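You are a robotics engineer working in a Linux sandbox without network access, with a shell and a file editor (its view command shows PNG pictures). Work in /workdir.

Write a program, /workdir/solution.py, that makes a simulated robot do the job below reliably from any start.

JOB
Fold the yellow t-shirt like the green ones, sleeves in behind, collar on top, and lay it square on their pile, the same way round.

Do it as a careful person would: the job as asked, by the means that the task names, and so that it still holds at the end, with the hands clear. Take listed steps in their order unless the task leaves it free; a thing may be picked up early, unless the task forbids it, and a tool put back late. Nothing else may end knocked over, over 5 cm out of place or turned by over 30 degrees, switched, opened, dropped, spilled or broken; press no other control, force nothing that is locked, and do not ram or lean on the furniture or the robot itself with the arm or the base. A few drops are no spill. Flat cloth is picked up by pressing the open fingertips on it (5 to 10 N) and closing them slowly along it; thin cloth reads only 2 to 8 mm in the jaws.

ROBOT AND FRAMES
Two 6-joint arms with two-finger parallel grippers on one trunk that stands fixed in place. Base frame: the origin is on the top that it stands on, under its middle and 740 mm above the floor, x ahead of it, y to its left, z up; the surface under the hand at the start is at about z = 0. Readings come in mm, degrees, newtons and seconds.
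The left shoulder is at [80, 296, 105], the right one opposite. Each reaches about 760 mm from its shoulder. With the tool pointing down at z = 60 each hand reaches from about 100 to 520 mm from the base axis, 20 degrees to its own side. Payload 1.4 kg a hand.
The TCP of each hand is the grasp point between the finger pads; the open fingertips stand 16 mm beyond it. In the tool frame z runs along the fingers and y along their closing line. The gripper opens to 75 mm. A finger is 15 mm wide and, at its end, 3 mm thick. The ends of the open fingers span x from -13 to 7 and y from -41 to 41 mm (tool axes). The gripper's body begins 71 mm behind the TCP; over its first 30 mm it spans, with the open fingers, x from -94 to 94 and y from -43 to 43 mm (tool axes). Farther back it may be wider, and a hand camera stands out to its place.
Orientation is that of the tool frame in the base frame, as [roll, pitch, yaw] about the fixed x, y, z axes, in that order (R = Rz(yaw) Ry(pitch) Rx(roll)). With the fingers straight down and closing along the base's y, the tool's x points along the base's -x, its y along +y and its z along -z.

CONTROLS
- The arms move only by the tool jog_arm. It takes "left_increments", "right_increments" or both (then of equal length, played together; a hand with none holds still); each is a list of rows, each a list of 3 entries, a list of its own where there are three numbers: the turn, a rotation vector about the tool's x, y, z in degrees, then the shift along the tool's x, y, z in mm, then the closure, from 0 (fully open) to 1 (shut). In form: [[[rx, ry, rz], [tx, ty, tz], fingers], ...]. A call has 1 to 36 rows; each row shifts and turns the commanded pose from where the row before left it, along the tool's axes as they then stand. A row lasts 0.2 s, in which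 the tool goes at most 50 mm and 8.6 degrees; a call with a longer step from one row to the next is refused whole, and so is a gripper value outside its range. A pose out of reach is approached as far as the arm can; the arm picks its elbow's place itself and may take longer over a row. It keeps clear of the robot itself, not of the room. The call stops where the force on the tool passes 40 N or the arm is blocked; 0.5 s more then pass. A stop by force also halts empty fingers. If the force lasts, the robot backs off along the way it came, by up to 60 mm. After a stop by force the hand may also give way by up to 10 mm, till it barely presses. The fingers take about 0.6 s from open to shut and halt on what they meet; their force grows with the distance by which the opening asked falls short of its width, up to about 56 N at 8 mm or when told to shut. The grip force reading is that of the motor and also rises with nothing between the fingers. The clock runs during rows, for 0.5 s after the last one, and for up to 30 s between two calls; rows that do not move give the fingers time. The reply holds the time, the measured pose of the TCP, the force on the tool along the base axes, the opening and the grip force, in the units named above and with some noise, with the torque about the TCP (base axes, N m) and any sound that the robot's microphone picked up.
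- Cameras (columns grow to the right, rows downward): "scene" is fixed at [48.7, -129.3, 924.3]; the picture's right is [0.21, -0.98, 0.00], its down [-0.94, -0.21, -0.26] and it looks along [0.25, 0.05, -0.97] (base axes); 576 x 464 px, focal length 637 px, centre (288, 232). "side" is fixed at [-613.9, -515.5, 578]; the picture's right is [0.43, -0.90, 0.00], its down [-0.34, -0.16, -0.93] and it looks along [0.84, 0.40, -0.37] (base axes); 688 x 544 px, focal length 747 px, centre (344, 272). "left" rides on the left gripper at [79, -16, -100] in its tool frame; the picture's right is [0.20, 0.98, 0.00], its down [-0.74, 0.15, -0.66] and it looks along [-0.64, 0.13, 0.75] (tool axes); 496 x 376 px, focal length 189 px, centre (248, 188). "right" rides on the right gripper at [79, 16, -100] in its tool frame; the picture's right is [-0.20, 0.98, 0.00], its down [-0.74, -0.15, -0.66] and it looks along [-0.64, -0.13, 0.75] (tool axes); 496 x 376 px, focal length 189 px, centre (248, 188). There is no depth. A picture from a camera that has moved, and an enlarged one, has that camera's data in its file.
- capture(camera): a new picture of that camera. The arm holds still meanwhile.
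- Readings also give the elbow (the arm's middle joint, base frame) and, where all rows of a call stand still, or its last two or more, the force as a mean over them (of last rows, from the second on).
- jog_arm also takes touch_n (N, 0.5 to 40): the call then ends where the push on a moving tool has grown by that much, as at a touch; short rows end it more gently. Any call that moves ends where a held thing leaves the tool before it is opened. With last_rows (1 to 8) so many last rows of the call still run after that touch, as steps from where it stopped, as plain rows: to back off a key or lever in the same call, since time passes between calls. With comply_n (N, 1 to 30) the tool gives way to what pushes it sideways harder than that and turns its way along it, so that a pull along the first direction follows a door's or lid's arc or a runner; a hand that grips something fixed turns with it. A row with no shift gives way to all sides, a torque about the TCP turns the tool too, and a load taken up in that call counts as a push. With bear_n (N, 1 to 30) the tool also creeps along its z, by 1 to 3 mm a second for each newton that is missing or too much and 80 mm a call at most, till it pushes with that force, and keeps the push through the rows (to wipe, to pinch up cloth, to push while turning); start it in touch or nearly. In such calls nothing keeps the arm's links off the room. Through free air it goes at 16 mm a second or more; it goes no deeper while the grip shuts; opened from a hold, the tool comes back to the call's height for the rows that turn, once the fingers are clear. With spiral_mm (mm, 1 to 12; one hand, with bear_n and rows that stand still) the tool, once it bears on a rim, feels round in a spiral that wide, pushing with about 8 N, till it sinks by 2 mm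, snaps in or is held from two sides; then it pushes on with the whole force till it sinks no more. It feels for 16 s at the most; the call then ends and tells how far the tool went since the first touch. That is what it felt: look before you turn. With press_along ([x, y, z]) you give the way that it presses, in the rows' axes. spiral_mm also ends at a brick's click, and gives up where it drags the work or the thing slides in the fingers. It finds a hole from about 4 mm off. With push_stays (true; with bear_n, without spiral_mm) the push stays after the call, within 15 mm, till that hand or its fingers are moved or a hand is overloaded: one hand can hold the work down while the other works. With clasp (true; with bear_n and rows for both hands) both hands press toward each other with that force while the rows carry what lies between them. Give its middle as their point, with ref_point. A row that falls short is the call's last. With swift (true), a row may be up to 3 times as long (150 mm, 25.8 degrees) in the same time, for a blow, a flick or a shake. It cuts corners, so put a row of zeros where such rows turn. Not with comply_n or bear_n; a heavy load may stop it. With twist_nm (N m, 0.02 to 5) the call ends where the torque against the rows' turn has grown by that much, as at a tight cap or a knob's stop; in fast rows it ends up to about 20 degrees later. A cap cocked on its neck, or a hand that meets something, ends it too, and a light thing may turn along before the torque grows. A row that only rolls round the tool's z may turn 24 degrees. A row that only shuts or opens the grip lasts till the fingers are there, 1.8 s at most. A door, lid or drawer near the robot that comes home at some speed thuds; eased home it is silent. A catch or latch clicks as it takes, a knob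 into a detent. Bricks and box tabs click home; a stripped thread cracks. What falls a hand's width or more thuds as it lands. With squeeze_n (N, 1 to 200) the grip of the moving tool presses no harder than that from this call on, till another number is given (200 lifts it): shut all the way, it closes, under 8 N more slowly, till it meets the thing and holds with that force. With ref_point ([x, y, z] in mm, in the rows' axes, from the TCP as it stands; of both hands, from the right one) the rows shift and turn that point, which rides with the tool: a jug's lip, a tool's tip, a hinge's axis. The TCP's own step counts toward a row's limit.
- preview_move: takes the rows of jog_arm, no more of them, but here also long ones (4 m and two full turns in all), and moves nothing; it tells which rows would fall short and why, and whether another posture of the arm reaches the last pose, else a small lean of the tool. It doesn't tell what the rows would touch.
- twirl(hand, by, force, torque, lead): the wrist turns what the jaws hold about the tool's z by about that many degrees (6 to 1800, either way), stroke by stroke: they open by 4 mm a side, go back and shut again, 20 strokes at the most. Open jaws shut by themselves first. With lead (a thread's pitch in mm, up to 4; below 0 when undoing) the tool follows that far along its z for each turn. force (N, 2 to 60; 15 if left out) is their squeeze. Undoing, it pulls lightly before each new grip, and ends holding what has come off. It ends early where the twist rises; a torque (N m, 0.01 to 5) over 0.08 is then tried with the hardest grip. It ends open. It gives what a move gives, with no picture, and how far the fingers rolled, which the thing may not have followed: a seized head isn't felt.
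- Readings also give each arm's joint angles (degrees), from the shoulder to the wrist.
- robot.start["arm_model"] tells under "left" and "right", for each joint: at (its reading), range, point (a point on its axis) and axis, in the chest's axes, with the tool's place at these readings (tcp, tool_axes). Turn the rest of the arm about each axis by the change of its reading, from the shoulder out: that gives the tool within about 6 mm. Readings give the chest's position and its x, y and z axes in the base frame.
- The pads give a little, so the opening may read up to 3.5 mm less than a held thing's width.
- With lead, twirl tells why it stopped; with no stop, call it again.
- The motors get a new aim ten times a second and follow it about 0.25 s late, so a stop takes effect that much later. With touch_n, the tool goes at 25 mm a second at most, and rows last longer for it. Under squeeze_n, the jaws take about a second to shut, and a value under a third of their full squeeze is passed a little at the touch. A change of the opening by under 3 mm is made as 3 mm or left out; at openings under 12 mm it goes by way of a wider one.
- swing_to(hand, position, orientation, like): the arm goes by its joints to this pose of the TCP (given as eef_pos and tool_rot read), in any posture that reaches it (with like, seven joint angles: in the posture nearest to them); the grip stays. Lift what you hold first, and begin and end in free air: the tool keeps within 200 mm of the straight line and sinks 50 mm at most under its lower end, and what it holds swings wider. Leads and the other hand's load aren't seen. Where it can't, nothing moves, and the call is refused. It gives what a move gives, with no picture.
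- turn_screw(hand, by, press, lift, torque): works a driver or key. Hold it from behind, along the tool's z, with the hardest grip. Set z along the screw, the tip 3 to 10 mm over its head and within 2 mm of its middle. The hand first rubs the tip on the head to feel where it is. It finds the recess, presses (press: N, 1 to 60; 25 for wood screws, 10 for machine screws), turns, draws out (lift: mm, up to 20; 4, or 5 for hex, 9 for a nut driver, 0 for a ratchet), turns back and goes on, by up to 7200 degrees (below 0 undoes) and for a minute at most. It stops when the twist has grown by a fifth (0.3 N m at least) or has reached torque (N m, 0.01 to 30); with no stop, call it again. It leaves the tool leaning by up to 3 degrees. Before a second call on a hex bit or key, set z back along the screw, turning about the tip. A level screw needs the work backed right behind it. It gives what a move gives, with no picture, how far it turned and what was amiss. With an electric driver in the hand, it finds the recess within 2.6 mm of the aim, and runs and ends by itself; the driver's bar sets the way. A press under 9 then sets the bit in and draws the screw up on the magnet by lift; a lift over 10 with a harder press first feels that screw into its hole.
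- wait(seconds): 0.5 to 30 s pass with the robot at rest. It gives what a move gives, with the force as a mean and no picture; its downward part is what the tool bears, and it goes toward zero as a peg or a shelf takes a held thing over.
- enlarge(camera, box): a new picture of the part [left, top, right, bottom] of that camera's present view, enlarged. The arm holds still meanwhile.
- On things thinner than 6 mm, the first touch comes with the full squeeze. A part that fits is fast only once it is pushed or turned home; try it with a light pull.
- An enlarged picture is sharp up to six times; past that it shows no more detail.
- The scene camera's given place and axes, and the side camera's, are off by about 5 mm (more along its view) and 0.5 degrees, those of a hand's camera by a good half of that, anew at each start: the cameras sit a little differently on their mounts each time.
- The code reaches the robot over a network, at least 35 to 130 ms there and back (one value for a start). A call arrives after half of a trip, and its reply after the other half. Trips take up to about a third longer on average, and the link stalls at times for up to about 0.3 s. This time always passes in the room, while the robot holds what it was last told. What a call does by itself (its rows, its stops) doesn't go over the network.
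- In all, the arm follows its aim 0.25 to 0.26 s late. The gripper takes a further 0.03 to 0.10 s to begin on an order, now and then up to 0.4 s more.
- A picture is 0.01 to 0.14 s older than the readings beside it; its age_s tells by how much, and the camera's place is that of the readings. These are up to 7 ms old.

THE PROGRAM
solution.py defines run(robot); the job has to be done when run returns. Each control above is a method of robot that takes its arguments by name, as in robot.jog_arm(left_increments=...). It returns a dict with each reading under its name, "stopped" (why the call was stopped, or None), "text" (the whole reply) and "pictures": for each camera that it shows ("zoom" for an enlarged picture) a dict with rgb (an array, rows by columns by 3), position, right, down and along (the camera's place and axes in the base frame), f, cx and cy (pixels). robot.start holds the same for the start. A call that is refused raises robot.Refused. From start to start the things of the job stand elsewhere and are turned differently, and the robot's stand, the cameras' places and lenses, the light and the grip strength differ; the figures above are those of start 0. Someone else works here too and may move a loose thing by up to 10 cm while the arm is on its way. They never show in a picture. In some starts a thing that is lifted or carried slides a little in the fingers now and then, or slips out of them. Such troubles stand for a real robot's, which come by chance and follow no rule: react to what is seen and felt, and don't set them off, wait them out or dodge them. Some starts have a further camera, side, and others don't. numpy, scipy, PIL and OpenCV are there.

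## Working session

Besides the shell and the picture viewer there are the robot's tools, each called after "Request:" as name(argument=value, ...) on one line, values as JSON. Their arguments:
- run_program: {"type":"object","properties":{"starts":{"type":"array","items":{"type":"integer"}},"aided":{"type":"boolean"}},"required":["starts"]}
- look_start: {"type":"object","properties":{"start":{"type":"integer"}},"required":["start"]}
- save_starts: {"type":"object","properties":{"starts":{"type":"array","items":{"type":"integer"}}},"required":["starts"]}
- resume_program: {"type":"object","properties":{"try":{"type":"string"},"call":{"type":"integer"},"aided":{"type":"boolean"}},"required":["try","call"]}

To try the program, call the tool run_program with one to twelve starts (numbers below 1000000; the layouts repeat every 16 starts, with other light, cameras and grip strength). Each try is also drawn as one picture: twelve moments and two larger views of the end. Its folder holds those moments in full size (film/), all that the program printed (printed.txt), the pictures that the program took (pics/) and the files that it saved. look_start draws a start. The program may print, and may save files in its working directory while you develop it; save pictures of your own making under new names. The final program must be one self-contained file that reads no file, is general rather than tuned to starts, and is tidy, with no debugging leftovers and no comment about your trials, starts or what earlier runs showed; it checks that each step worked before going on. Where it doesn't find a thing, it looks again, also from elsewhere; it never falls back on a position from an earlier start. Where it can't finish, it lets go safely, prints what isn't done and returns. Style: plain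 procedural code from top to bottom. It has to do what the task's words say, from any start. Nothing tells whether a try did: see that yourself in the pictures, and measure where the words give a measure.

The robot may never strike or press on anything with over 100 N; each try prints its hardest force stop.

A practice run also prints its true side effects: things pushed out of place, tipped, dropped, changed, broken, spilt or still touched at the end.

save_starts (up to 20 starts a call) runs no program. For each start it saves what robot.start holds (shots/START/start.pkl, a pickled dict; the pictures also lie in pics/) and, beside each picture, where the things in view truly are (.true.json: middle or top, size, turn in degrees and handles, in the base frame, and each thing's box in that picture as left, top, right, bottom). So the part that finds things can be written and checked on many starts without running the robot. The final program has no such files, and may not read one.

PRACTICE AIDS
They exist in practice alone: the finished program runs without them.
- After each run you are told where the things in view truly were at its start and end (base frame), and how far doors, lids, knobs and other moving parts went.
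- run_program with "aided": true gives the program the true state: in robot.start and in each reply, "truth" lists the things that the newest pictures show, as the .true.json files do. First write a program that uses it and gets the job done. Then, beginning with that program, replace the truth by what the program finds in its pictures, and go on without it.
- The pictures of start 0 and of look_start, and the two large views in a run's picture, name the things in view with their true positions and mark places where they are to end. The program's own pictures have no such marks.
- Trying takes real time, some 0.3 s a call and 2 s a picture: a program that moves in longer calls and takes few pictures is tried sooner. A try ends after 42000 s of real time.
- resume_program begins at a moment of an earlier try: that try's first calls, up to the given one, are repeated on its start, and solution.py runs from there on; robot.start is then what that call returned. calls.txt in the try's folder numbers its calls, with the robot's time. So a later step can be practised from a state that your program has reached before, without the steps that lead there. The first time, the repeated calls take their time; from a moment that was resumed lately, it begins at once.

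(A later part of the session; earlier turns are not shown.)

```bash
cd /workdir && cat parts/20_hands.py parts/30_sight.py
```

```text
# ---------------------------------------------------------------- handling cloth

def parked(hand):
    """A pose that leaves the table free for the scene camera."""
    return np.array([*{"left": (60.0, 480.0), "right": (130.0, -510.0)}[hand], 110.0, 0.0, 0.0, 0.0, opening(40)])


def ready(hand):
    """The pose by way of which a hand leaves its parking place and returns to it."""
    return changed(parked(hand), xy=foot(hand)[:2] + [190.0, -20.0 * SIDE[hand]], z=130.0)


def grip_choices(hand, xy, closing, leeway=0.0, z=0.0, roll=0.0):
    """Poses that pinch at a point along a heading, as (cost, pose), best first."""
    ways = np.array([(closing + half + turn, tilt, lean + (roll if half else -roll), abs(turn), abs(lean))
                     for half in (0.0, 180.0) for turn in np.arange(-leeway, leeway + 1.0, 15.0)
                     for tilt in np.arange(-60.0, 61.0, 5.0) for lean in (0.0, -10.0, 10.0, -20.0, 20.0)])
    axes = Rot.from_euler("ZYX", np.stack([ways[:, 0] - 90.0, -ways[:, 1], ways[:, 2]], 1), degrees=True).as_matrix() @ DOWN
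    poses = pose_of(hand, np.array([xy[0], xy[1], z]), axes, 0.0)
    out = 10.0 * unit(xy - foot(hand)[:2])
    fits = np.min([slack(hand, poses + [*step, 0, 0, 0, 0]) for step in ((0, 0, 0), (*out, 30), (*-out, 30))], axis=0) >= 0
    radial = np.abs(np.sin(np.radians(poses[:, 5]))) * max(np.linalg.norm(xy - foot(hand)[:2]) - 380.0, 0.0)
    cost = np.abs(ways[:, 1]) + 4.0 * ways[:, 4] + 0.35 * ways[:, 3] + 0.04 * np.abs(poses[:, 5]) + 0.4 * radial
    return [(cost[i], poses[i]) for i in np.argsort(cost) if fits[i]]


def holds(hand):
    return 0.8 < last[hand + "_finger_gap"] < 25.0 and aim[hand][6] > 0.99


def route_to(hand, pose, clear):
    """Waypoints through free air to a pose."""
    route = [changed(aim[hand], z=max(aim[hand][2], clear))]
    if SIDE[hand] * (aim[hand][1] - foot(hand)[1]) > 60.0 and aim[hand][0] < 200.0:
        route.append(changed(ready(hand), spin=0.4 * pose[5], closure=pose[6]))
    return route + [changed(pose, z=max(pose[2], clear)), pose]


def give_of(hand, xy):
    """How far beyond the fingertips the soft arm has to be sent to press with about 7 N."""
    return 13.0 + 0.04 * max(np.linalg.norm(xy[:2] - foot(hand)[:2]) - 240.0, 0.0)


def closing_line(hand, pose, way):
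    """The level direction in which the fingers close, the one of its two senses that lies nearer to way."""
    line = unit(axes_of(hand, pose)[0, :2, 1])
    return line if line @ way > 0 else -line


def pinch(robot, grips, inward=None, depth=20.0, gap=36.0, clear=75.0, press=True):
    """Presses the open fingertips on the cloth and closes them. grips: hand -> pose.

    With inward (hand -> direction) a hand takes an edge: its camera sets one finger depth inside that edge,
    and the hand moves as it closes, so that this finger stands still. Returns where the hands have closed."""
    lines = {h: closing_line(h, g, inward[h]) if inward else np.zeros(2) for h, g in grips.items()}
    starts = {h: changed(g, g[:2] - 0.5 * gap * lines[h], closure=opening(gap)) for h, g in grips.items()}
    routes = {h: route_to(h, changed(s, z=s[2] + 20.0), s[2] + clear) for h, s in starts.items()}
    longest = max(len(r) for r in routes.values())
    if not move(robot, {h: r[:1] * (longest - len(r)) + r for h, r in routes.items()}, speed=300.0):
        return {}
    show("  hover", grips)  # DEV
    lows = {h: changed(s, s[:2] - 0.5 * np.clip(measured(h)[:2] - s[:2], -12.0, 12.0), s[2] + (7.0 - 0.8 * give_of(h, s) if press else 0.0))
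            for h, s in starts.items()}
    play(robot, {h: np.array([changed(low, z=starts[h][2] + 8.0), low, low]) for h, low in lows.items()})
    astray = list(inward or ())
    for _ in range(2):
        paths = {}
        for hand in astray:
            inside = edge_under(robot.capture(camera=hand)["pictures"][hand], measured(hand)[:3], lines[hand])
            miss = 0.0 if inside is None else np.clip(depth - 0.5 * gap - inside, -30.0, 30.0)
            log("  edge", hand, inside, measured(hand)[:3].round())  # DEV
            if abs(miss) > 4.0:
                top = max(starts[hand][2] + 20.0, measured(hand)[2] + 14.0)
                lifted = changed(lows[hand], z=top)
                lows[hand] = changed(lows[hand], lows[hand][:2] + miss * lines[hand])
                over = changed(lows[hand], z=top)
                paths[hand] = np.array([lifted, lifted, over, 0.5 * (over + lows[hand]), lows[hand], lows[hand]])
        astray = list(paths)
        if paths:
            play(robot, paths)
    places, paths = {}, {}
    for hand in grips:
        at, slide = measured(hand), 0.5 * gap * lines[hand]
        places[hand] = at[:2] + slide
        deeper = max(aim[hand][2] - at[2] + give_of(hand, at), 3.0) if press else 0.0
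        pressed = changed(aim[hand], aim[hand][:2] - 0.7 * deeper * unit(at[:2] - foot(hand)[:2]), aim[hand][2] - deeper)
        paths[hand] = pressed, changed(pressed, pressed[:2] + slide, pressed[2] - 2.0, closure=1.0)
    for _ in range(3):
        pressed = {h: changed(p[0], closure=aim[h][6]) for h, p in paths.items()}
        if play(robot, {h: np.vstack([0.5 * (aim[h] + pressed[h]), np.linspace(pressed[h], p[1], 6), p[1]]) for h, p in paths.items()}):
            break
    show("  pinch", grips)  # DEV
    return places


def take_hold(robot, grips, inward, at_edge=True, depth=20.0):
    """Pinches, and again farther in with a hand that stays empty. Returns the holds (hand -> pose), or None."""
    if grips is None:
        log("NO GRIP")  # DEV
        return None
    held = {}
    for extra in (0.0, 8.0):
        empty = {h: changed(g, g[:2] + extra * inward[h]) for h, g in grips.items() if not holds(h)}
        if extra:
            move(robot, {h: [changed(aim[h], z=grips[h][2] + 40.0, closure=opening(30.0))] for h in empty})
        places = pinch(robot, empty, {h: inward[h] for h in empty} if at_edge else None, depth + extra, clear=40.0 if extra else 75.0)
        held.update({h: changed(grips[h], xy, closure=1.0) for h, xy in places.items()})
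        if all(holds(hand) for hand in grips):
            return held
    let_go(robot)
    return None


def carry(robot, routes, speed, rest=0):
    """Moves hands that hold cloth. If one loses it or is stopped, both set it down and the answer is False."""
    if move(robot, routes, speed, rest) and all(holds(hand) for hand in routes):
        return True
    let_go(robot)
    return False


def held_at(hand, xy, z):
    """The pose of a hand that holds cloth at a point, as upright as it can."""
    return changed(aim[hand], xy, z, tilt=min(aim[hand][3], 20.0), lean=0.0)


def is_parked(hand):
    return np.linalg.norm(aim[hand][:3] - parked(hand)[:3]) < 1.0


def park(robot, leads):
    """Sends hands to their parking places by way of leads (hand -> waypoints); one by one if they are stopped."""
    routes = {h: lead + [ready(h), parked(h)] for h, lead in leads.items() if not is_parked(h)}
    if not routes or move(robot, routes, speed=300.0):
        return
    for hand in 2 * list(routes):
        clear = changed(aim[hand], aim[hand][:2] + 0.25 * (ready(hand)[:2] - aim[hand][:2]), max(aim[hand][2], 100.0) + 20.0)
        if is_parked(hand) or move(robot, {hand: [clear, ready(hand), parked(hand)]}):
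            continue
        axes = axes_of(hand, ready(hand))[0]
        try:
            last.update(robot.swing_to(hand=hand, position=(ready(hand)[:3] - axes @ FINGERTIPS).tolist(),
                                       orientation=Rot.from_matrix(axes).as_euler("xyz", degrees=True).tolist()))
            aim[hand] = changed(ready(hand), closure=aim[hand][6])
        except robot.Refused:
            continue


def let_go(robot, away=None, gap=24.0, hands=tuple(SIDE), stay=False):
    """Lowers what the hands hold, opens them, strokes the cloth out along away (hand -> step) and parks them."""
    shut = [hand for hand in hands if aim[hand][6] > 0.9]
    high = [hand for hand in shut if holds(hand) and aim[hand][2] > 90.0]
    if high:
        move(robot, {h: [changed(aim[h], z=70.0)] for h in high})
    if shut:
        play(robot, {h: np.array([changed(aim[h], z=aim[h][2] + k, closure=opening(gap)) for k in (0.6, 1.2, 1.8)]) for h in shut})
    leads = {h: 2 * [changed(aim[h], z=max(aim[h][2], 110.0))] for h in hands}
    for hand in shut:
        off = aim[hand][:2] + (away[hand] if away else 0.0)
        leads[hand] = [changed(aim[hand], off, aim[hand][2] + 25.0, closure=opening(gap)),
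                       changed(aim[hand], off + 15.0 * unit(ready(hand)[:2] - off), aim[hand][2] + 80.0, closure=opening(gap))]
    if stay:
        move(robot, leads, speed=300.0)
    else:
        park(robot, leads)


def carried(hand, grip, xy, z, upright=1.0, turn=0.0):
    """The pose of a hand that has carried its hold elsewhere, turned it, and come so much of the way upright."""
    spin = grip[5] + wrap(facing(hand, xy) - facing(hand, grip)) - turn
    return changed(grip, xy, z, (1.0 - upright) * grip[3], (1.0 - upright) * grip[4], spin, 1.0)


def grips_for(wishes, z=0.0):
    """The best poses to pinch with, or None. wishes: hand -> (point, closing heading, leeway, point to go on to)."""
    choices = {}
    for hand, (xy, closing, leeway, to) in wishes.items():
        found = grip_choices(hand, np.asarray(xy, float), closing, leeway, z)[:160]
        if found and to is not None:
            ends = within_reach(hand, [carried(hand, grip, to, z + 20.0) for _, grip in found])
            found = [choice for choice, room_left in zip(found, slack(hand, ends)) if room_left >= 0]
        if not found:
            return None
        choices[hand] = found[:80]
    if len(choices) == 1:
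        return {hand: found[0][1] for hand, found in choices.items()}
    pairs = sorted(((a + b, left, right) for a, left in choices["left"] for b, right in choices["right"]), key=lambda p: p[0])
    clear = arms_apart(np.array([p[1] for p in pairs]), np.array([p[2] for p in pairs])) >= 8.0
    return dict(zip(SIDE, pairs[np.argmax(clear)][1:])) if clear.any() else None


def leaned_apart(routes):
    """Routes of both hands, with the hands leaned away from each other where they come close."""
    result = {hand: [] for hand in SIDE}
    for poses in zip(routes["left"], routes["right"]):
        hinge = np.array([*left_of(unit(poses[0][:2] - poses[1][:2])), 0.0])
        tried = []
        for hand, pose in zip(SIDE, poses):
            leans = Rot.from_rotvec(np.outer(np.arange(0.0, 36.0, 5.0), SIDE[hand] * hinge), degrees=True)
            tried.append(within_reach(hand, pose_of(hand, pose[:3], leans.as_matrix() @ axes_of(hand, pose)[0], pose[6])))
        best = np.argmax(np.minimum(arms_apart(*tried), 12.0))
        for hand, options in zip(SIDE, tried):
            result[hand].append(options[best])
    return result


def tipped(hand, pose, way, degrees):
    """The pose with the hand's body leaned toward a level direction."""
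    turn = Rot.from_rotvec(degrees * np.array([*left_of(unit(way)), 0.0]), degrees=True)
    return pose_of(hand, pose[:3], turn.as_matrix() @ axes_of(hand, pose)[0], pose[6])


def arc(hand, hold, step, end_z, rise=0.4, tip=0.0):
    """Waypoints that carry a held edge over by a step; the hand ends leaned that way by tip."""
    route = [changed(hold, z=hold[2] + 8.0)]
    for s in np.linspace(0.0, 1.0, 7)[1:]:
        z = hold[2] + (end_z - hold[2]) * s + rise * np.linalg.norm(step) * np.sin(np.pi * s)
        route.append(tipped(hand, carried(hand, hold, hold[:2] + (0.5 - 0.5 * np.cos(np.pi * s)) * step, z, s), step, tip * s))
    return route


# ---------------------------------------------------------------- seeing
# Pictures are redrawn as seen from straight above, on one grid over the table.

CELL = 2.0
GRID = np.stack(np.meshgrid(np.arange(-160.0, 800.0, CELL), np.arange(-760.0, 620.0, CELL), indexing="ij"), -1)


def project(picture, points):
    """Pixel (column, row) and depth of points (..., 3)."""
    d = np.asarray(points, float) - picture["position"]
    depth = d @ np.asarray(picture["along"], float)
    scale = picture["f"] / np.maximum(depth, 1.0)
    return np.stack([picture["cx"] + scale * (d @ np.asarray(picture["right"], float)),
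                     picture["cy"] + scale * (d @ np.asarray(picture["down"], float))], -1), depth


def sample(picture, xy, z):
    """The picture's colours at places (rows, columns, 2) of a level plane, and which of them it shows."""
    pixels, depth = project(picture, np.concatenate([xy, np.full(xy.shape[:2] + (1,), float(z))], -1))
    rgb = np.asarray(picture["rgb"], np.float32)
    shown = (depth > 20.0) & (pixels > 1.0).all(-1) & (pixels < np.array(rgb.shape[1::-1]) - 1.0).all(-1)
    pixels = np.clip(pixels - 0.5, -5.0, 5000.0).astype(np.float32)
    return cv2.remap(cv2.GaussianBlur(rgb, (0, 0), 0.8), pixels[..., 0], pixels[..., 1], cv2.INTER_LINEAR), shown


def tints(colours):
    """How yellow and how green colours are, whatever their brightness."""
    r, g, b = np.moveaxis(np.log(colours + 4.0), -1, 0)
    return (g - b) - 0.6 * (r - g), g - r


def largest_patch(mask):
    labels, count = ndimage.label(ndimage.binary_opening(mask, iterations=1))
    if not count:
        return np.zeros_like(mask)
    return ndimage.binary_fill_holes(labels == 1 + np.argmax(np.bincount(labels.ravel())[1:]))


def yellow_mask(colours, shown):
    """Where the yellow cloth is, told from the bare table round it."""
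    yellow, green = tints(colours)
    lit = shown & (colours.max(-1) > 0.3 * np.percentile(colours.max(-1)[shown], 80))
    warm = lit & (green < -0.03)
    if warm.sum() < 200:
        return np.zeros_like(shown)
    table, cloth = np.percentile(yellow[warm], [20.0, 99.0])
    if cloth - table < 0.2:
        return np.zeros_like(shown)
    for _ in range(3):
        mask = largest_patch(shown & (green < 0.0) & (colours.max(-1) > 25.0) & (yellow > 0.5 * (table + cloth)))
        rim = ndimage.binary_dilation(mask, iterations=12) & ~ndimage.binary_dilation(mask, iterations=3) & warm
        if mask.sum() < 50 or rim.sum() < 50:
            break
        table, cloth = np.median(yellow[rim]), np.median(yellow[mask])
    return mask


def outline_of(mask):
    contour = max(cv2.findContours(mask.astype(np.uint8), cv2.RETR_EXTERNAL, cv2.CHAIN_APPROX_NONE)[0], key=len)[:, 0]
    return GRID[contour[:, 1], contour[:, 0]]


def on_table(xy):
    normal, wall = room["wall"]
    return (xy @ normal[:2] < wall - 3.0) & (xy @ normal[:2] > -240.0)


def shirt_in(picture, z=4.0):
    colours, shown = sample(picture, GRID, z)
    mask = yellow_mask(colours, shown & on_table(GRID))
    if mask.sum() * CELL ** 2 < 4000.0:
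        return None
    printed = ndimage.binary_opening(mask & (colours[..., 2] > colours[..., 0] + 3.0))
    return {"points": GRID[mask], "outline": outline_of(mask), "area": mask.sum() * CELL ** 2, "print": GRID[printed]}


def edges_along(points, origin, axis, stations):
    """The cloth's right and left edges (offsets to the left of an axis) at stations along that axis."""
    along, across = (points - origin) @ axis, (points - origin) @ left_of(axis)
    slices = [across[np.abs(along - v) <= 2.5] for v in stations]
    return np.array([(s.min(), s.max()) if len(s) else (np.nan, np.nan) for s in slices])


def body_frame(shirt, axis):
    """The middle of the hem, the direction to the collar, the width and the length of a shirt that lies flat."""
    points = shirt["points"]
    hem = points.mean(0)
    for _ in range(3):
        hem = hem + axis * np.percentile((points - hem) @ axis, 1.0)
        stations = np.arange(35.0, 230.0, 8.0)
        edges = edges_along(points, hem, axis, stations)
        seen = np.isfinite(edges[:, 0])
        slope, offset = np.polyfit(stations[seen], edges[seen].mean(1), 1)
        hem, axis = hem + offset * left_of(axis), unit(axis + slope * left_of(axis))
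    ends = edges_along(points, hem, -left_of(axis), np.arange(-60.0, 61.0, 10.0))
    start = np.nanmedian(ends[:, 0])
    return {"hem": hem + start * axis, "axis": axis, "width": np.nanmedian(edges[:, 1] - edges[:, 0]) + CELL,
            "length": np.nanpercentile(ends[:, 1], 75) - start + CELL}


def box_of(shirt, axis):
    """The rectangle that a folded shirt fills, with how fully it does and how far anything sticks out of it."""
    origin = shirt["points"].mean(0)
    best = None
    for turn in np.arange(-24.0, 25.0, 1.0):
        way = toward(heading(axis) + turn)
        frame = np.array([way, left_of(way)])
        local = (shirt["points"] - origin) @ frame.T
        low, high = np.percentile(local, [1.5, 98.5], axis=0)
        size = (high - low) / 0.97
        if best is None or size.prod() < best["size"].prod():
            best = {"middle": origin + 0.5 * (low + high) @ frame, "axis": way, "size": size, "fill": shirt["area"] / size.prod(),
                    "out": (np.abs(local - 0.5 * (low + high)) - 0.5 * size).max()}
    return best


def edge_under(picture, tips, inward):
    """How far inside the cloth's edge the point between the fingertips stands, along inward; None if no edge shows."""
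    steps = np.arange(-62.0, 62.5, 1.0)
    near = left_of(inward) * np.sign(left_of(inward) @ (np.asarray(picture["position"], float)[:2] - tips[:2]))
    colours, _ = sample(picture, tips[:2] + steps[None, :, None] * inward + np.arange(6.0, 15.0, 2.0)[:, None, None] * near, tips[2] + 2.0)
    yellow = np.median(tints(colours)[0], axis=0)
    yellow = np.clip(yellow, *np.percentile(yellow, [20.0, 80.0]))
    rise = np.convolve(yellow, np.repeat([1.0, -1.0], 12) / 12.0, "valid")
    return -(steps[np.argmax(rise)] + 11.5) if rise.max() > 0.1 else None


def plate_seen(picture, hand):
    """Where the inner end of an arm's base plate seems to be, and where it is; None if it is out of view."""
    x, y = np.meshgrid(np.arange(-25.0, 145.5, 0.5), np.arange(145.0, 265.5, 0.5), indexing="ij")
    plate = (np.abs(x - foot(hand)[0]) < 35.0) & (y > 200.0)
    colours, shown = sample(picture, np.stack([x, SIDE[hand] * y], -1)[50:-50, 50:-50], 2.0)
    if shown.mean() < 0.3:
        return None
    dark, bright = np.percentile(colours.sum(-1)[shown], [3.0, 80.0])
    vote = shown * np.clip(4.0 * (0.5 * (dark + bright) - colours.sum(-1)) / (bright - dark + 1.0), -1.0, 1.0)
    fit = cv2.matchTemplate(2.0 * plate.astype(np.float32) - 1.0, vote.astype(np.float32), cv2.TM_CCORR) / np.abs(vote).sum()
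    if fit.max() < 0.8:
        return None
    shift = 25.0 - 0.5 * np.array(np.unravel_index(np.argmax(fit), fit.shape))
    place = np.array([foot(hand)[0], 200.0 * SIDE[hand], 2.0])
    return place + [shift[0], SIDE[hand] * shift[1], 0.0], place


def remounted(picture, error):
    """The picture with its camera shifted (mm) and turned (degrees) by error."""
    turn = Rot.from_rotvec(error[3:], degrees=True)
    axes = {k: turn.apply(np.array(picture[k], float)) for k in ("right", "down", "along")}
    return {**picture, **axes, "position": np.asarray(picture["position"], float) + error[:3]}


def scene_error(picture):
    """How the scene camera sits on its mount, judged by the robot's own base plates."""
    marks = [mark for mark in (plate_seen(picture, hand) for hand in SIDE) if mark]

    def misfit(error):
        pixels = [project(remounted(picture, error), true)[0] - project(picture, seen)[0] for seen, true in marks]
        return np.concatenate(pixels + [error / [5.0, 5.0, 8.0, 0.5, 0.5, 0.5]])

    return optimize.least_squares(misfit, np.zeros(6)).x
```

Request:
run_program(starts=[0,1,2,3,4,5,6,7,8,9,10,11], aided=true)

```text
start 0: the program ran to its end; ended at 164 s after 90 calls; force stops 1, the hardest at 59 N; side effects: none; picture: runs/017_start0/film.png
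truly, at the start (base frame, mm): yellow stamped t-shirt middle [228.0, -173.0, 30.0], its own corners (two of the hem, then the upper outer ends) [[195.0, -189.0, 2.0], [161.0, -141.0, 2.0], [174.0, -181.0, 23.0], [252.0, -148.0, 2.0]], the middle of its top edge [207.0, -104.0, 2.0], 21% lying open; folded green t-shirt middle [449.0, -400.0, 31.0], turned -61.0 degrees; folded green t-shirt middle [455.0, -392.0, 10.0], turned -63.0 degrees
truly, at the end (base frame, mm): yellow stamped t-shirt middle [230.0, -22.0, 15.0], its own corners (two of the hem, then the upper outer ends) [[130.0, -84.0, 15.0], [189.0, -23.0, 35.0], [208.0, -25.0, 13.0], [205.0, 20.0, 17.0]], the middle of its top edge [158.0, -95.0, 2.0], 26% lying open; folded green t-shirt middle [449.0, -400.0, 31.0], turned -61.0 degrees; folded green t-shirt middle [455.0, -392.0, 10.0], turned -63.0 degrees

start 1: the program ran to its end; ended at 172 s after 93 calls; force stops 2, the hardest at 63 N; side effects: none; picture: runs/017_start1/film.png
truly, at the start (base frame, mm): yellow stamped t-shirt middle [228.0, -173.0, 30.0], its own corners (two of the hem, then the upper outer ends) [[195.0, -189.0, 2.0], [161.0, -141.0, 2.0], [174.0, -181.0, 23.0], [252.0, -148.0, 2.0]], the middle of its top edge [207.0, -104.0, 2.0], 21% lying open; folded green t-shirt middle [397.0, -492.0, 31.0], turned -24.0 degrees; folded green t-shirt middle [397.0, -480.0, 10.0], turned -27.0 degrees
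truly, at the end (base frame, mm): yellow stamped t-shirt middle [398.0, -488.0, 53.0], its own corners (two of the hem, then the upper outer ends) [[346.0, -359.0, 46.0], [488.0, -423.0, 54.0], [477.0, -533.0, 56.0], [339.0, -412.0, 52.0]], the middle of its top edge [469.0, -402.0, 47.0], 31% lying open; folded green t-shirt middle [397.0, -492.0, 31.0], turned -24.0 degrees; folded green t-shirt middle [397.0, -480.0, 10.0], turned -27.0 degrees

start 2: the program ran to its end; ended at 190 s after 102 calls; force stops 0; side effects: none; picture: runs/017_start2/film.png
truly, at the start (base frame, mm): yellow stamped t-shirt middle [228.0, -173.0, 30.0], its own corners (two of the hem, then the upper outer ends) [[195.0, -189.0, 2.0], [161.0, -141.0, 2.0], [174.0, -181.0, 23.0], [252.0, -148.0, 2.0]], the middle of its top edge [207.0, -104.0, 2.0], 21% lying open; folded green t-shirt middle [500.0, -366.0, 31.0], turned -57.0 degrees; folded green t-shirt middle [508.0, -360.0, 10.0], turned -60.0 degrees
truly, at the end (base frame, mm): yellow stamped t-shirt middle [487.0, -347.0, 47.0], its own corners (two of the hem, then the upper outer ends) [[509.0, -217.0, 10.0], [637.0, -376.0, 32.0], [491.0, -339.0, 47.0], [471.0, -266.0, 40.0]], the middle of its top edge [594.0, -312.0, 47.0], 33% lying open; folded green t-shirt middle [500.0, -366.0, 31.0], turned -57.0 degrees; folded green t-shirt middle [508.0, -360.0, 10.0], turned -60.0 degrees

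start 3: the program ran to its end; ended at 231 s after 128 calls; force stops 1, the hardest at 43 N; side effects: none; picture: runs/017_start3/film.png
truly, at the start (base frame, mm): yellow stamped t-shirt middle [228.0, -173.0, 30.0], its own corners (two of the hem, then the upper outer ends) [[195.0, -189.0, 2.0], [161.0, -141.0, 2.0], [174.0, -181.0, 23.0], [252.0, -148.0, 2.0]], the middle of its top edge [207.0, -104.0, 2.0], 21% lying open; folded green t-shirt middle [450.0, -426.0, 31.0], turned -71.0 degrees; folded green t-shirt middle [453.0, -417.0, 10.0], turned -73.0 degrees
truly, at the end (base frame, mm): yellow stamped t-shirt middle [256.0, -33.0, 13.0], its own corners (two of the hem, then the upper outer ends) [[168.0, -47.0, 31.0], [290.0, -133.0, 22.0], [260.0, -47.0, 12.0], [246.0, -69.0, 10.0]], the middle of its top edge [176.0, -108.0, 2.0], 31% lying open; folded green t-shirt middle [450.0, -426.0, 31.0], turned -71.0 degrees; folded green t-shirt middle [453.0, -417.0, 10.0], turned -73.0 degrees

start 4: the program ran to its end; ended at 300 s after 113 calls; force stops 0; side effects: none; picture: runs/017_start4/film.png
truly, at the start (base frame, mm): yellow stamped t-shirt middle [228.0, -173.0, 30.0], its own corners (two of the hem, then the upper outer ends) [[195.0, -189.0, 2.0], [161.0, -141.0, 2.0], [174.0, -181.0, 23.0], [252.0, -148.0, 2.0]], the middle of its top edge [207.0, -104.0, 2.0], 21% lying open; folded green t-shirt middle [472.0, -367.0, 31.0], turned -62.0 degrees; folded green t-shirt middle [478.0, -359.0, 10.0], turned -64.0 degrees
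truly, at the end (base frame, mm): yellow stamped t-shirt middle [262.0, -6.0, 8.0], its own corners (two of the hem, then the upper outer ends) [[346.0, -218.0, 8.0], [427.0, 14.0, 7.0], [158.0, 105.0, 25.0], [423.0, 53.0, 10.0]], the middle of its top edge [185.0, 144.0, 2.0], 52% lying open; folded green t-shirt middle [472.0, -367.0, 31.0], turned -62.0 degrees; folded green t-shirt middle [478.0, -359.0, 10.0], turned -64.0 degrees
Not done: time cap

start 5: the program ran to its end; ended at 169 s after 86 calls; force stops 0; side effects: none; picture: runs/017_start5/film.png
truly, at the start (base frame, mm): yellow stamped t-shirt middle [228.0, -173.0, 30.0], its own corners (two of the hem, then the upper outer ends) [[195.0, -189.0, 2.0], [161.0, -141.0, 2.0], [174.0, -181.0, 23.0], [252.0, -148.0, 2.0]], the middle of its top edge [207.0, -104.0, 2.0], 21% lying open; folded green t-shirt middle [474.0, -321.0, 31.0], turned -73.0 degrees; folded green t-shirt middle [477.0, -312.0, 10.0], turned -76.0 degrees
truly, at the end (base frame, mm): yellow stamped t-shirt middle [465.0, -311.0, 53.0], its own corners (two of the hem, then the upper outer ends) [[550.0, -190.0, 12.0], [601.0, -351.0, 2.0], [510.0, -348.0, 47.0], [424.0, -283.0, 64.0]], the middle of its top edge [540.0, -293.0, 48.0], 30% lying open; folded green t-shirt middle [460.0, -335.0, 31.0], turned -72.0 degrees; folded green t-shirt middle [474.0, -314.0, 10.0], turned -75.0 degrees

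start 6: the program ran to its end; ended at 150 s after 83 calls; force stops 1, the hardest at 48 N; side effects: none; picture: runs/017_start6/film.png
truly, at the start (base frame, mm): yellow stamped t-shirt middle [228.0, -173.0, 30.0], its own corners (two of the hem, then the upper outer ends) [[195.0, -189.0, 2.0], [161.0, -141.0, 2.0], [174.0, -181.0, 23.0], [252.0, -148.0, 2.0]], the middle of its top edge [207.0, -104.0, 2.0], 21% lying open; folded green t-shirt middle [525.0, -378.0, 31.0], turned -11.0 degrees; folded green t-shirt middle [524.0, -370.0, 10.0], turned -14.0 degrees
truly, at the end (base frame, mm): yellow stamped t-shirt middle [505.0, -371.0, 48.0], its own corners (two of the hem, then the upper outer ends) [[360.0, -277.0, 2.0], [624.0, -280.0, 34.0], [587.0, -375.0, 47.0], [416.0, -340.0, 27.0]], the middle of its top edge [543.0, -260.0, 42.0], 37% lying open; folded green t-shirt middle [525.0, -378.0, 31.0], turned -11.0 degrees; folded green t-shirt middle [525.0, -370.0, 10.0], turned -14.0 degrees

start 7: the program ran to its end; ended at 194 s after 103 calls; force stops 0; side effects: none; picture: runs/017_start7/film.png
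truly, at the start (base frame, mm): yellow stamped t-shirt middle [228.0, -173.0, 30.0], its own corners (two of the hem, then the upper outer ends) [[195.0, -189.0, 2.0], [161.0, -141.0, 2.0], [174.0, -181.0, 23.0], [252.0, -148.0, 2.0]], the middle of its top edge [207.0, -104.0, 2.0], 21% lying open; folded green t-shirt middle [406.0, -432.0, 31.0], turned -29.0 degrees; folded green t-shirt middle [404.0, -417.0, 10.0], turned -31.0 degrees
truly, at the end (base frame, mm): yellow stamped t-shirt middle [390.0, -424.0, 50.0], its own corners (two of the hem, then the upper outer ends) [[341.0, -265.0, 16.0], [489.0, -328.0, 2.0], [425.0, -491.0, 52.0], [278.0, -399.0, 15.0]], the middle of its top edge [483.0, -384.0, 57.0], 34% lying open; folded green t-shirt middle [406.0, -432.0, 31.0], turned -29.0 degrees; folded green t-shirt middle [404.0, -417.0, 10.0], turned -31.0 degrees

start 8: the program ran to its end; ended at 277 s after 157 calls; force stops 5, the hardest at 107 N; side effects: none; picture: runs/017_start8/film.png
truly, at the start (base frame, mm): yellow stamped t-shirt middle [228.0, -173.0, 30.0], its own corners (two of the hem, then the upper outer ends) [[195.0, -189.0, 2.0], [161.0, -141.0, 2.0], [174.0, -181.0, 23.0], [252.0, -148.0, 2.0]], the middle of its top edge [207.0, -104.0, 2.0], 21% lying open; folded green t-shirt middle [475.0, -325.0, 31.0], turned -52.0 degrees; folded green t-shirt middle [485.0, -320.0, 10.0], turned -54.0 degrees
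truly, at the end (base frame, mm): yellow stamped t-shirt middle [229.0, -52.0, 14.0], its own corners (two of the hem, then the upper outer ends) [[72.0, -52.0, 2.0], [268.0, -128.0, 42.0], [261.0, -58.0, 11.0], [146.0, 2.0, 5.0]], the middle of its top edge [166.0, -142.0, 3.0], 31% lying open; folded green t-shirt middle [475.0, -325.0, 31.0], turned -52.0 degrees; folded green t-shirt middle [485.0, -320.0, 10.0], turned -54.0 degrees

start 9: the program ran to its end; ended at 177 s after 98 calls; force stops 1, the hardest at 75 N; side effects: none; picture: runs/017_start9/film.png
truly, at the start (base frame, mm): yellow stamped t-shirt middle [228.0, -173.0, 30.0], its own corners (two of the hem, then the upper outer ends) [[195.0, -189.0, 2.0], [161.0, -141.0, 2.0], [174.0, -181.0, 23.0], [252.0, -148.0, 2.0]], the middle of its top edge [207.0, -104.0, 2.0], 21% lying open; folded green t-shirt middle [524.0, -372.0, 31.0], turned -68.0 degrees; folded green t-shirt middle [528.0, -362.0, 10.0], turned -71.0 degrees
truly, at the end (base frame, mm): yellow stamped t-shirt middle [579.0, -357.0, 45.0], its own corners (two of the hem, then the upper outer ends) [[640.0, -213.0, 2.0], [636.0, -430.0, 4.0], [608.0, -438.0, 50.0], [566.0, -279.0, 52.0]], the middle of its top edge [673.0, -353.0, 2.0], 33% lying open; folded green t-shirt middle [502.0, -387.0, 31.0], turned -83.0 degrees

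start 10: the program ran to its end; ended at 215 s after 115 calls; force stops 0; side effects: none; picture: runs/017_start10/film.png
truly, at the start (base frame, mm): yellow stamped t-shirt middle [228.0, -173.0, 30.0], its own corners (two of the hem, then the upper outer ends) [[195.0, -189.0, 2.0], [161.0, -141.0, 2.0], [174.0, -181.0, 23.0], [252.0, -148.0, 2.0]], the middle of its top edge [207.0, -104.0, 2.0], 21% lying open; folded green t-shirt middle [470.0, -387.0, 31.0], turned -26.0 degrees; folded green t-shirt middle [469.0, -374.0, 10.0], turned -28.0 degrees
truly, at the end (base frame, mm): yellow stamped t-shirt middle [440.0, -384.0, 48.0], its own corners (two of the hem, then the upper outer ends) [[377.0, -265.0, 15.0], [565.0, -294.0, 34.0], [467.0, -403.0, 49.0], [381.0, -350.0, 49.0]], the middle of its top edge [500.0, -298.0, 52.0], 34% lying open; folded green t-shirt middle [470.0, -387.0, 31.0], turned -26.0 degrees; folded green t-shirt middle [469.0, -374.0, 10.0], turned -28.0 degrees

start 11: the program ran to its end; ended at 173 s after 94 calls; force stops 0; side effects: none; picture: runs/017_start11/film.png
truly, at the start (base frame, mm): yellow stamped t-shirt middle [228.0, -173.0, 30.0], its own corners (two of the hem, then the upper outer ends) [[195.0, -189.0, 2.0], [161.0, -141.0, 2.0], [174.0, -181.0, 23.0], [252.0, -148.0, 2.0]], the middle of its top edge [207.0, -104.0, 2.0], 21% lying open; folded green t-shirt middle [469.0, -441.0, 31.0], turned -32.0 degrees; folded green t-shirt middle [468.0, -425.0, 10.0], turned -35.0 degrees
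truly, at the end (base frame, mm): yellow stamped t-shirt middle [476.0, -413.0, 52.0], its own corners (two of the hem, then the upper outer ends) [[393.0, -273.0, 2.0], [573.0, -363.0, 48.0], [510.0, -407.0, 47.0], [370.0, -351.0, 7.0]], the middle of its top edge [540.0, -326.0, 31.0], 34% lying open; folded green t-shirt middle [469.0, -441.0, 31.0], turned -32.0 degrees; folded green t-shirt middle [468.0, -425.0, 10.0], turned -35.0 degrees
```

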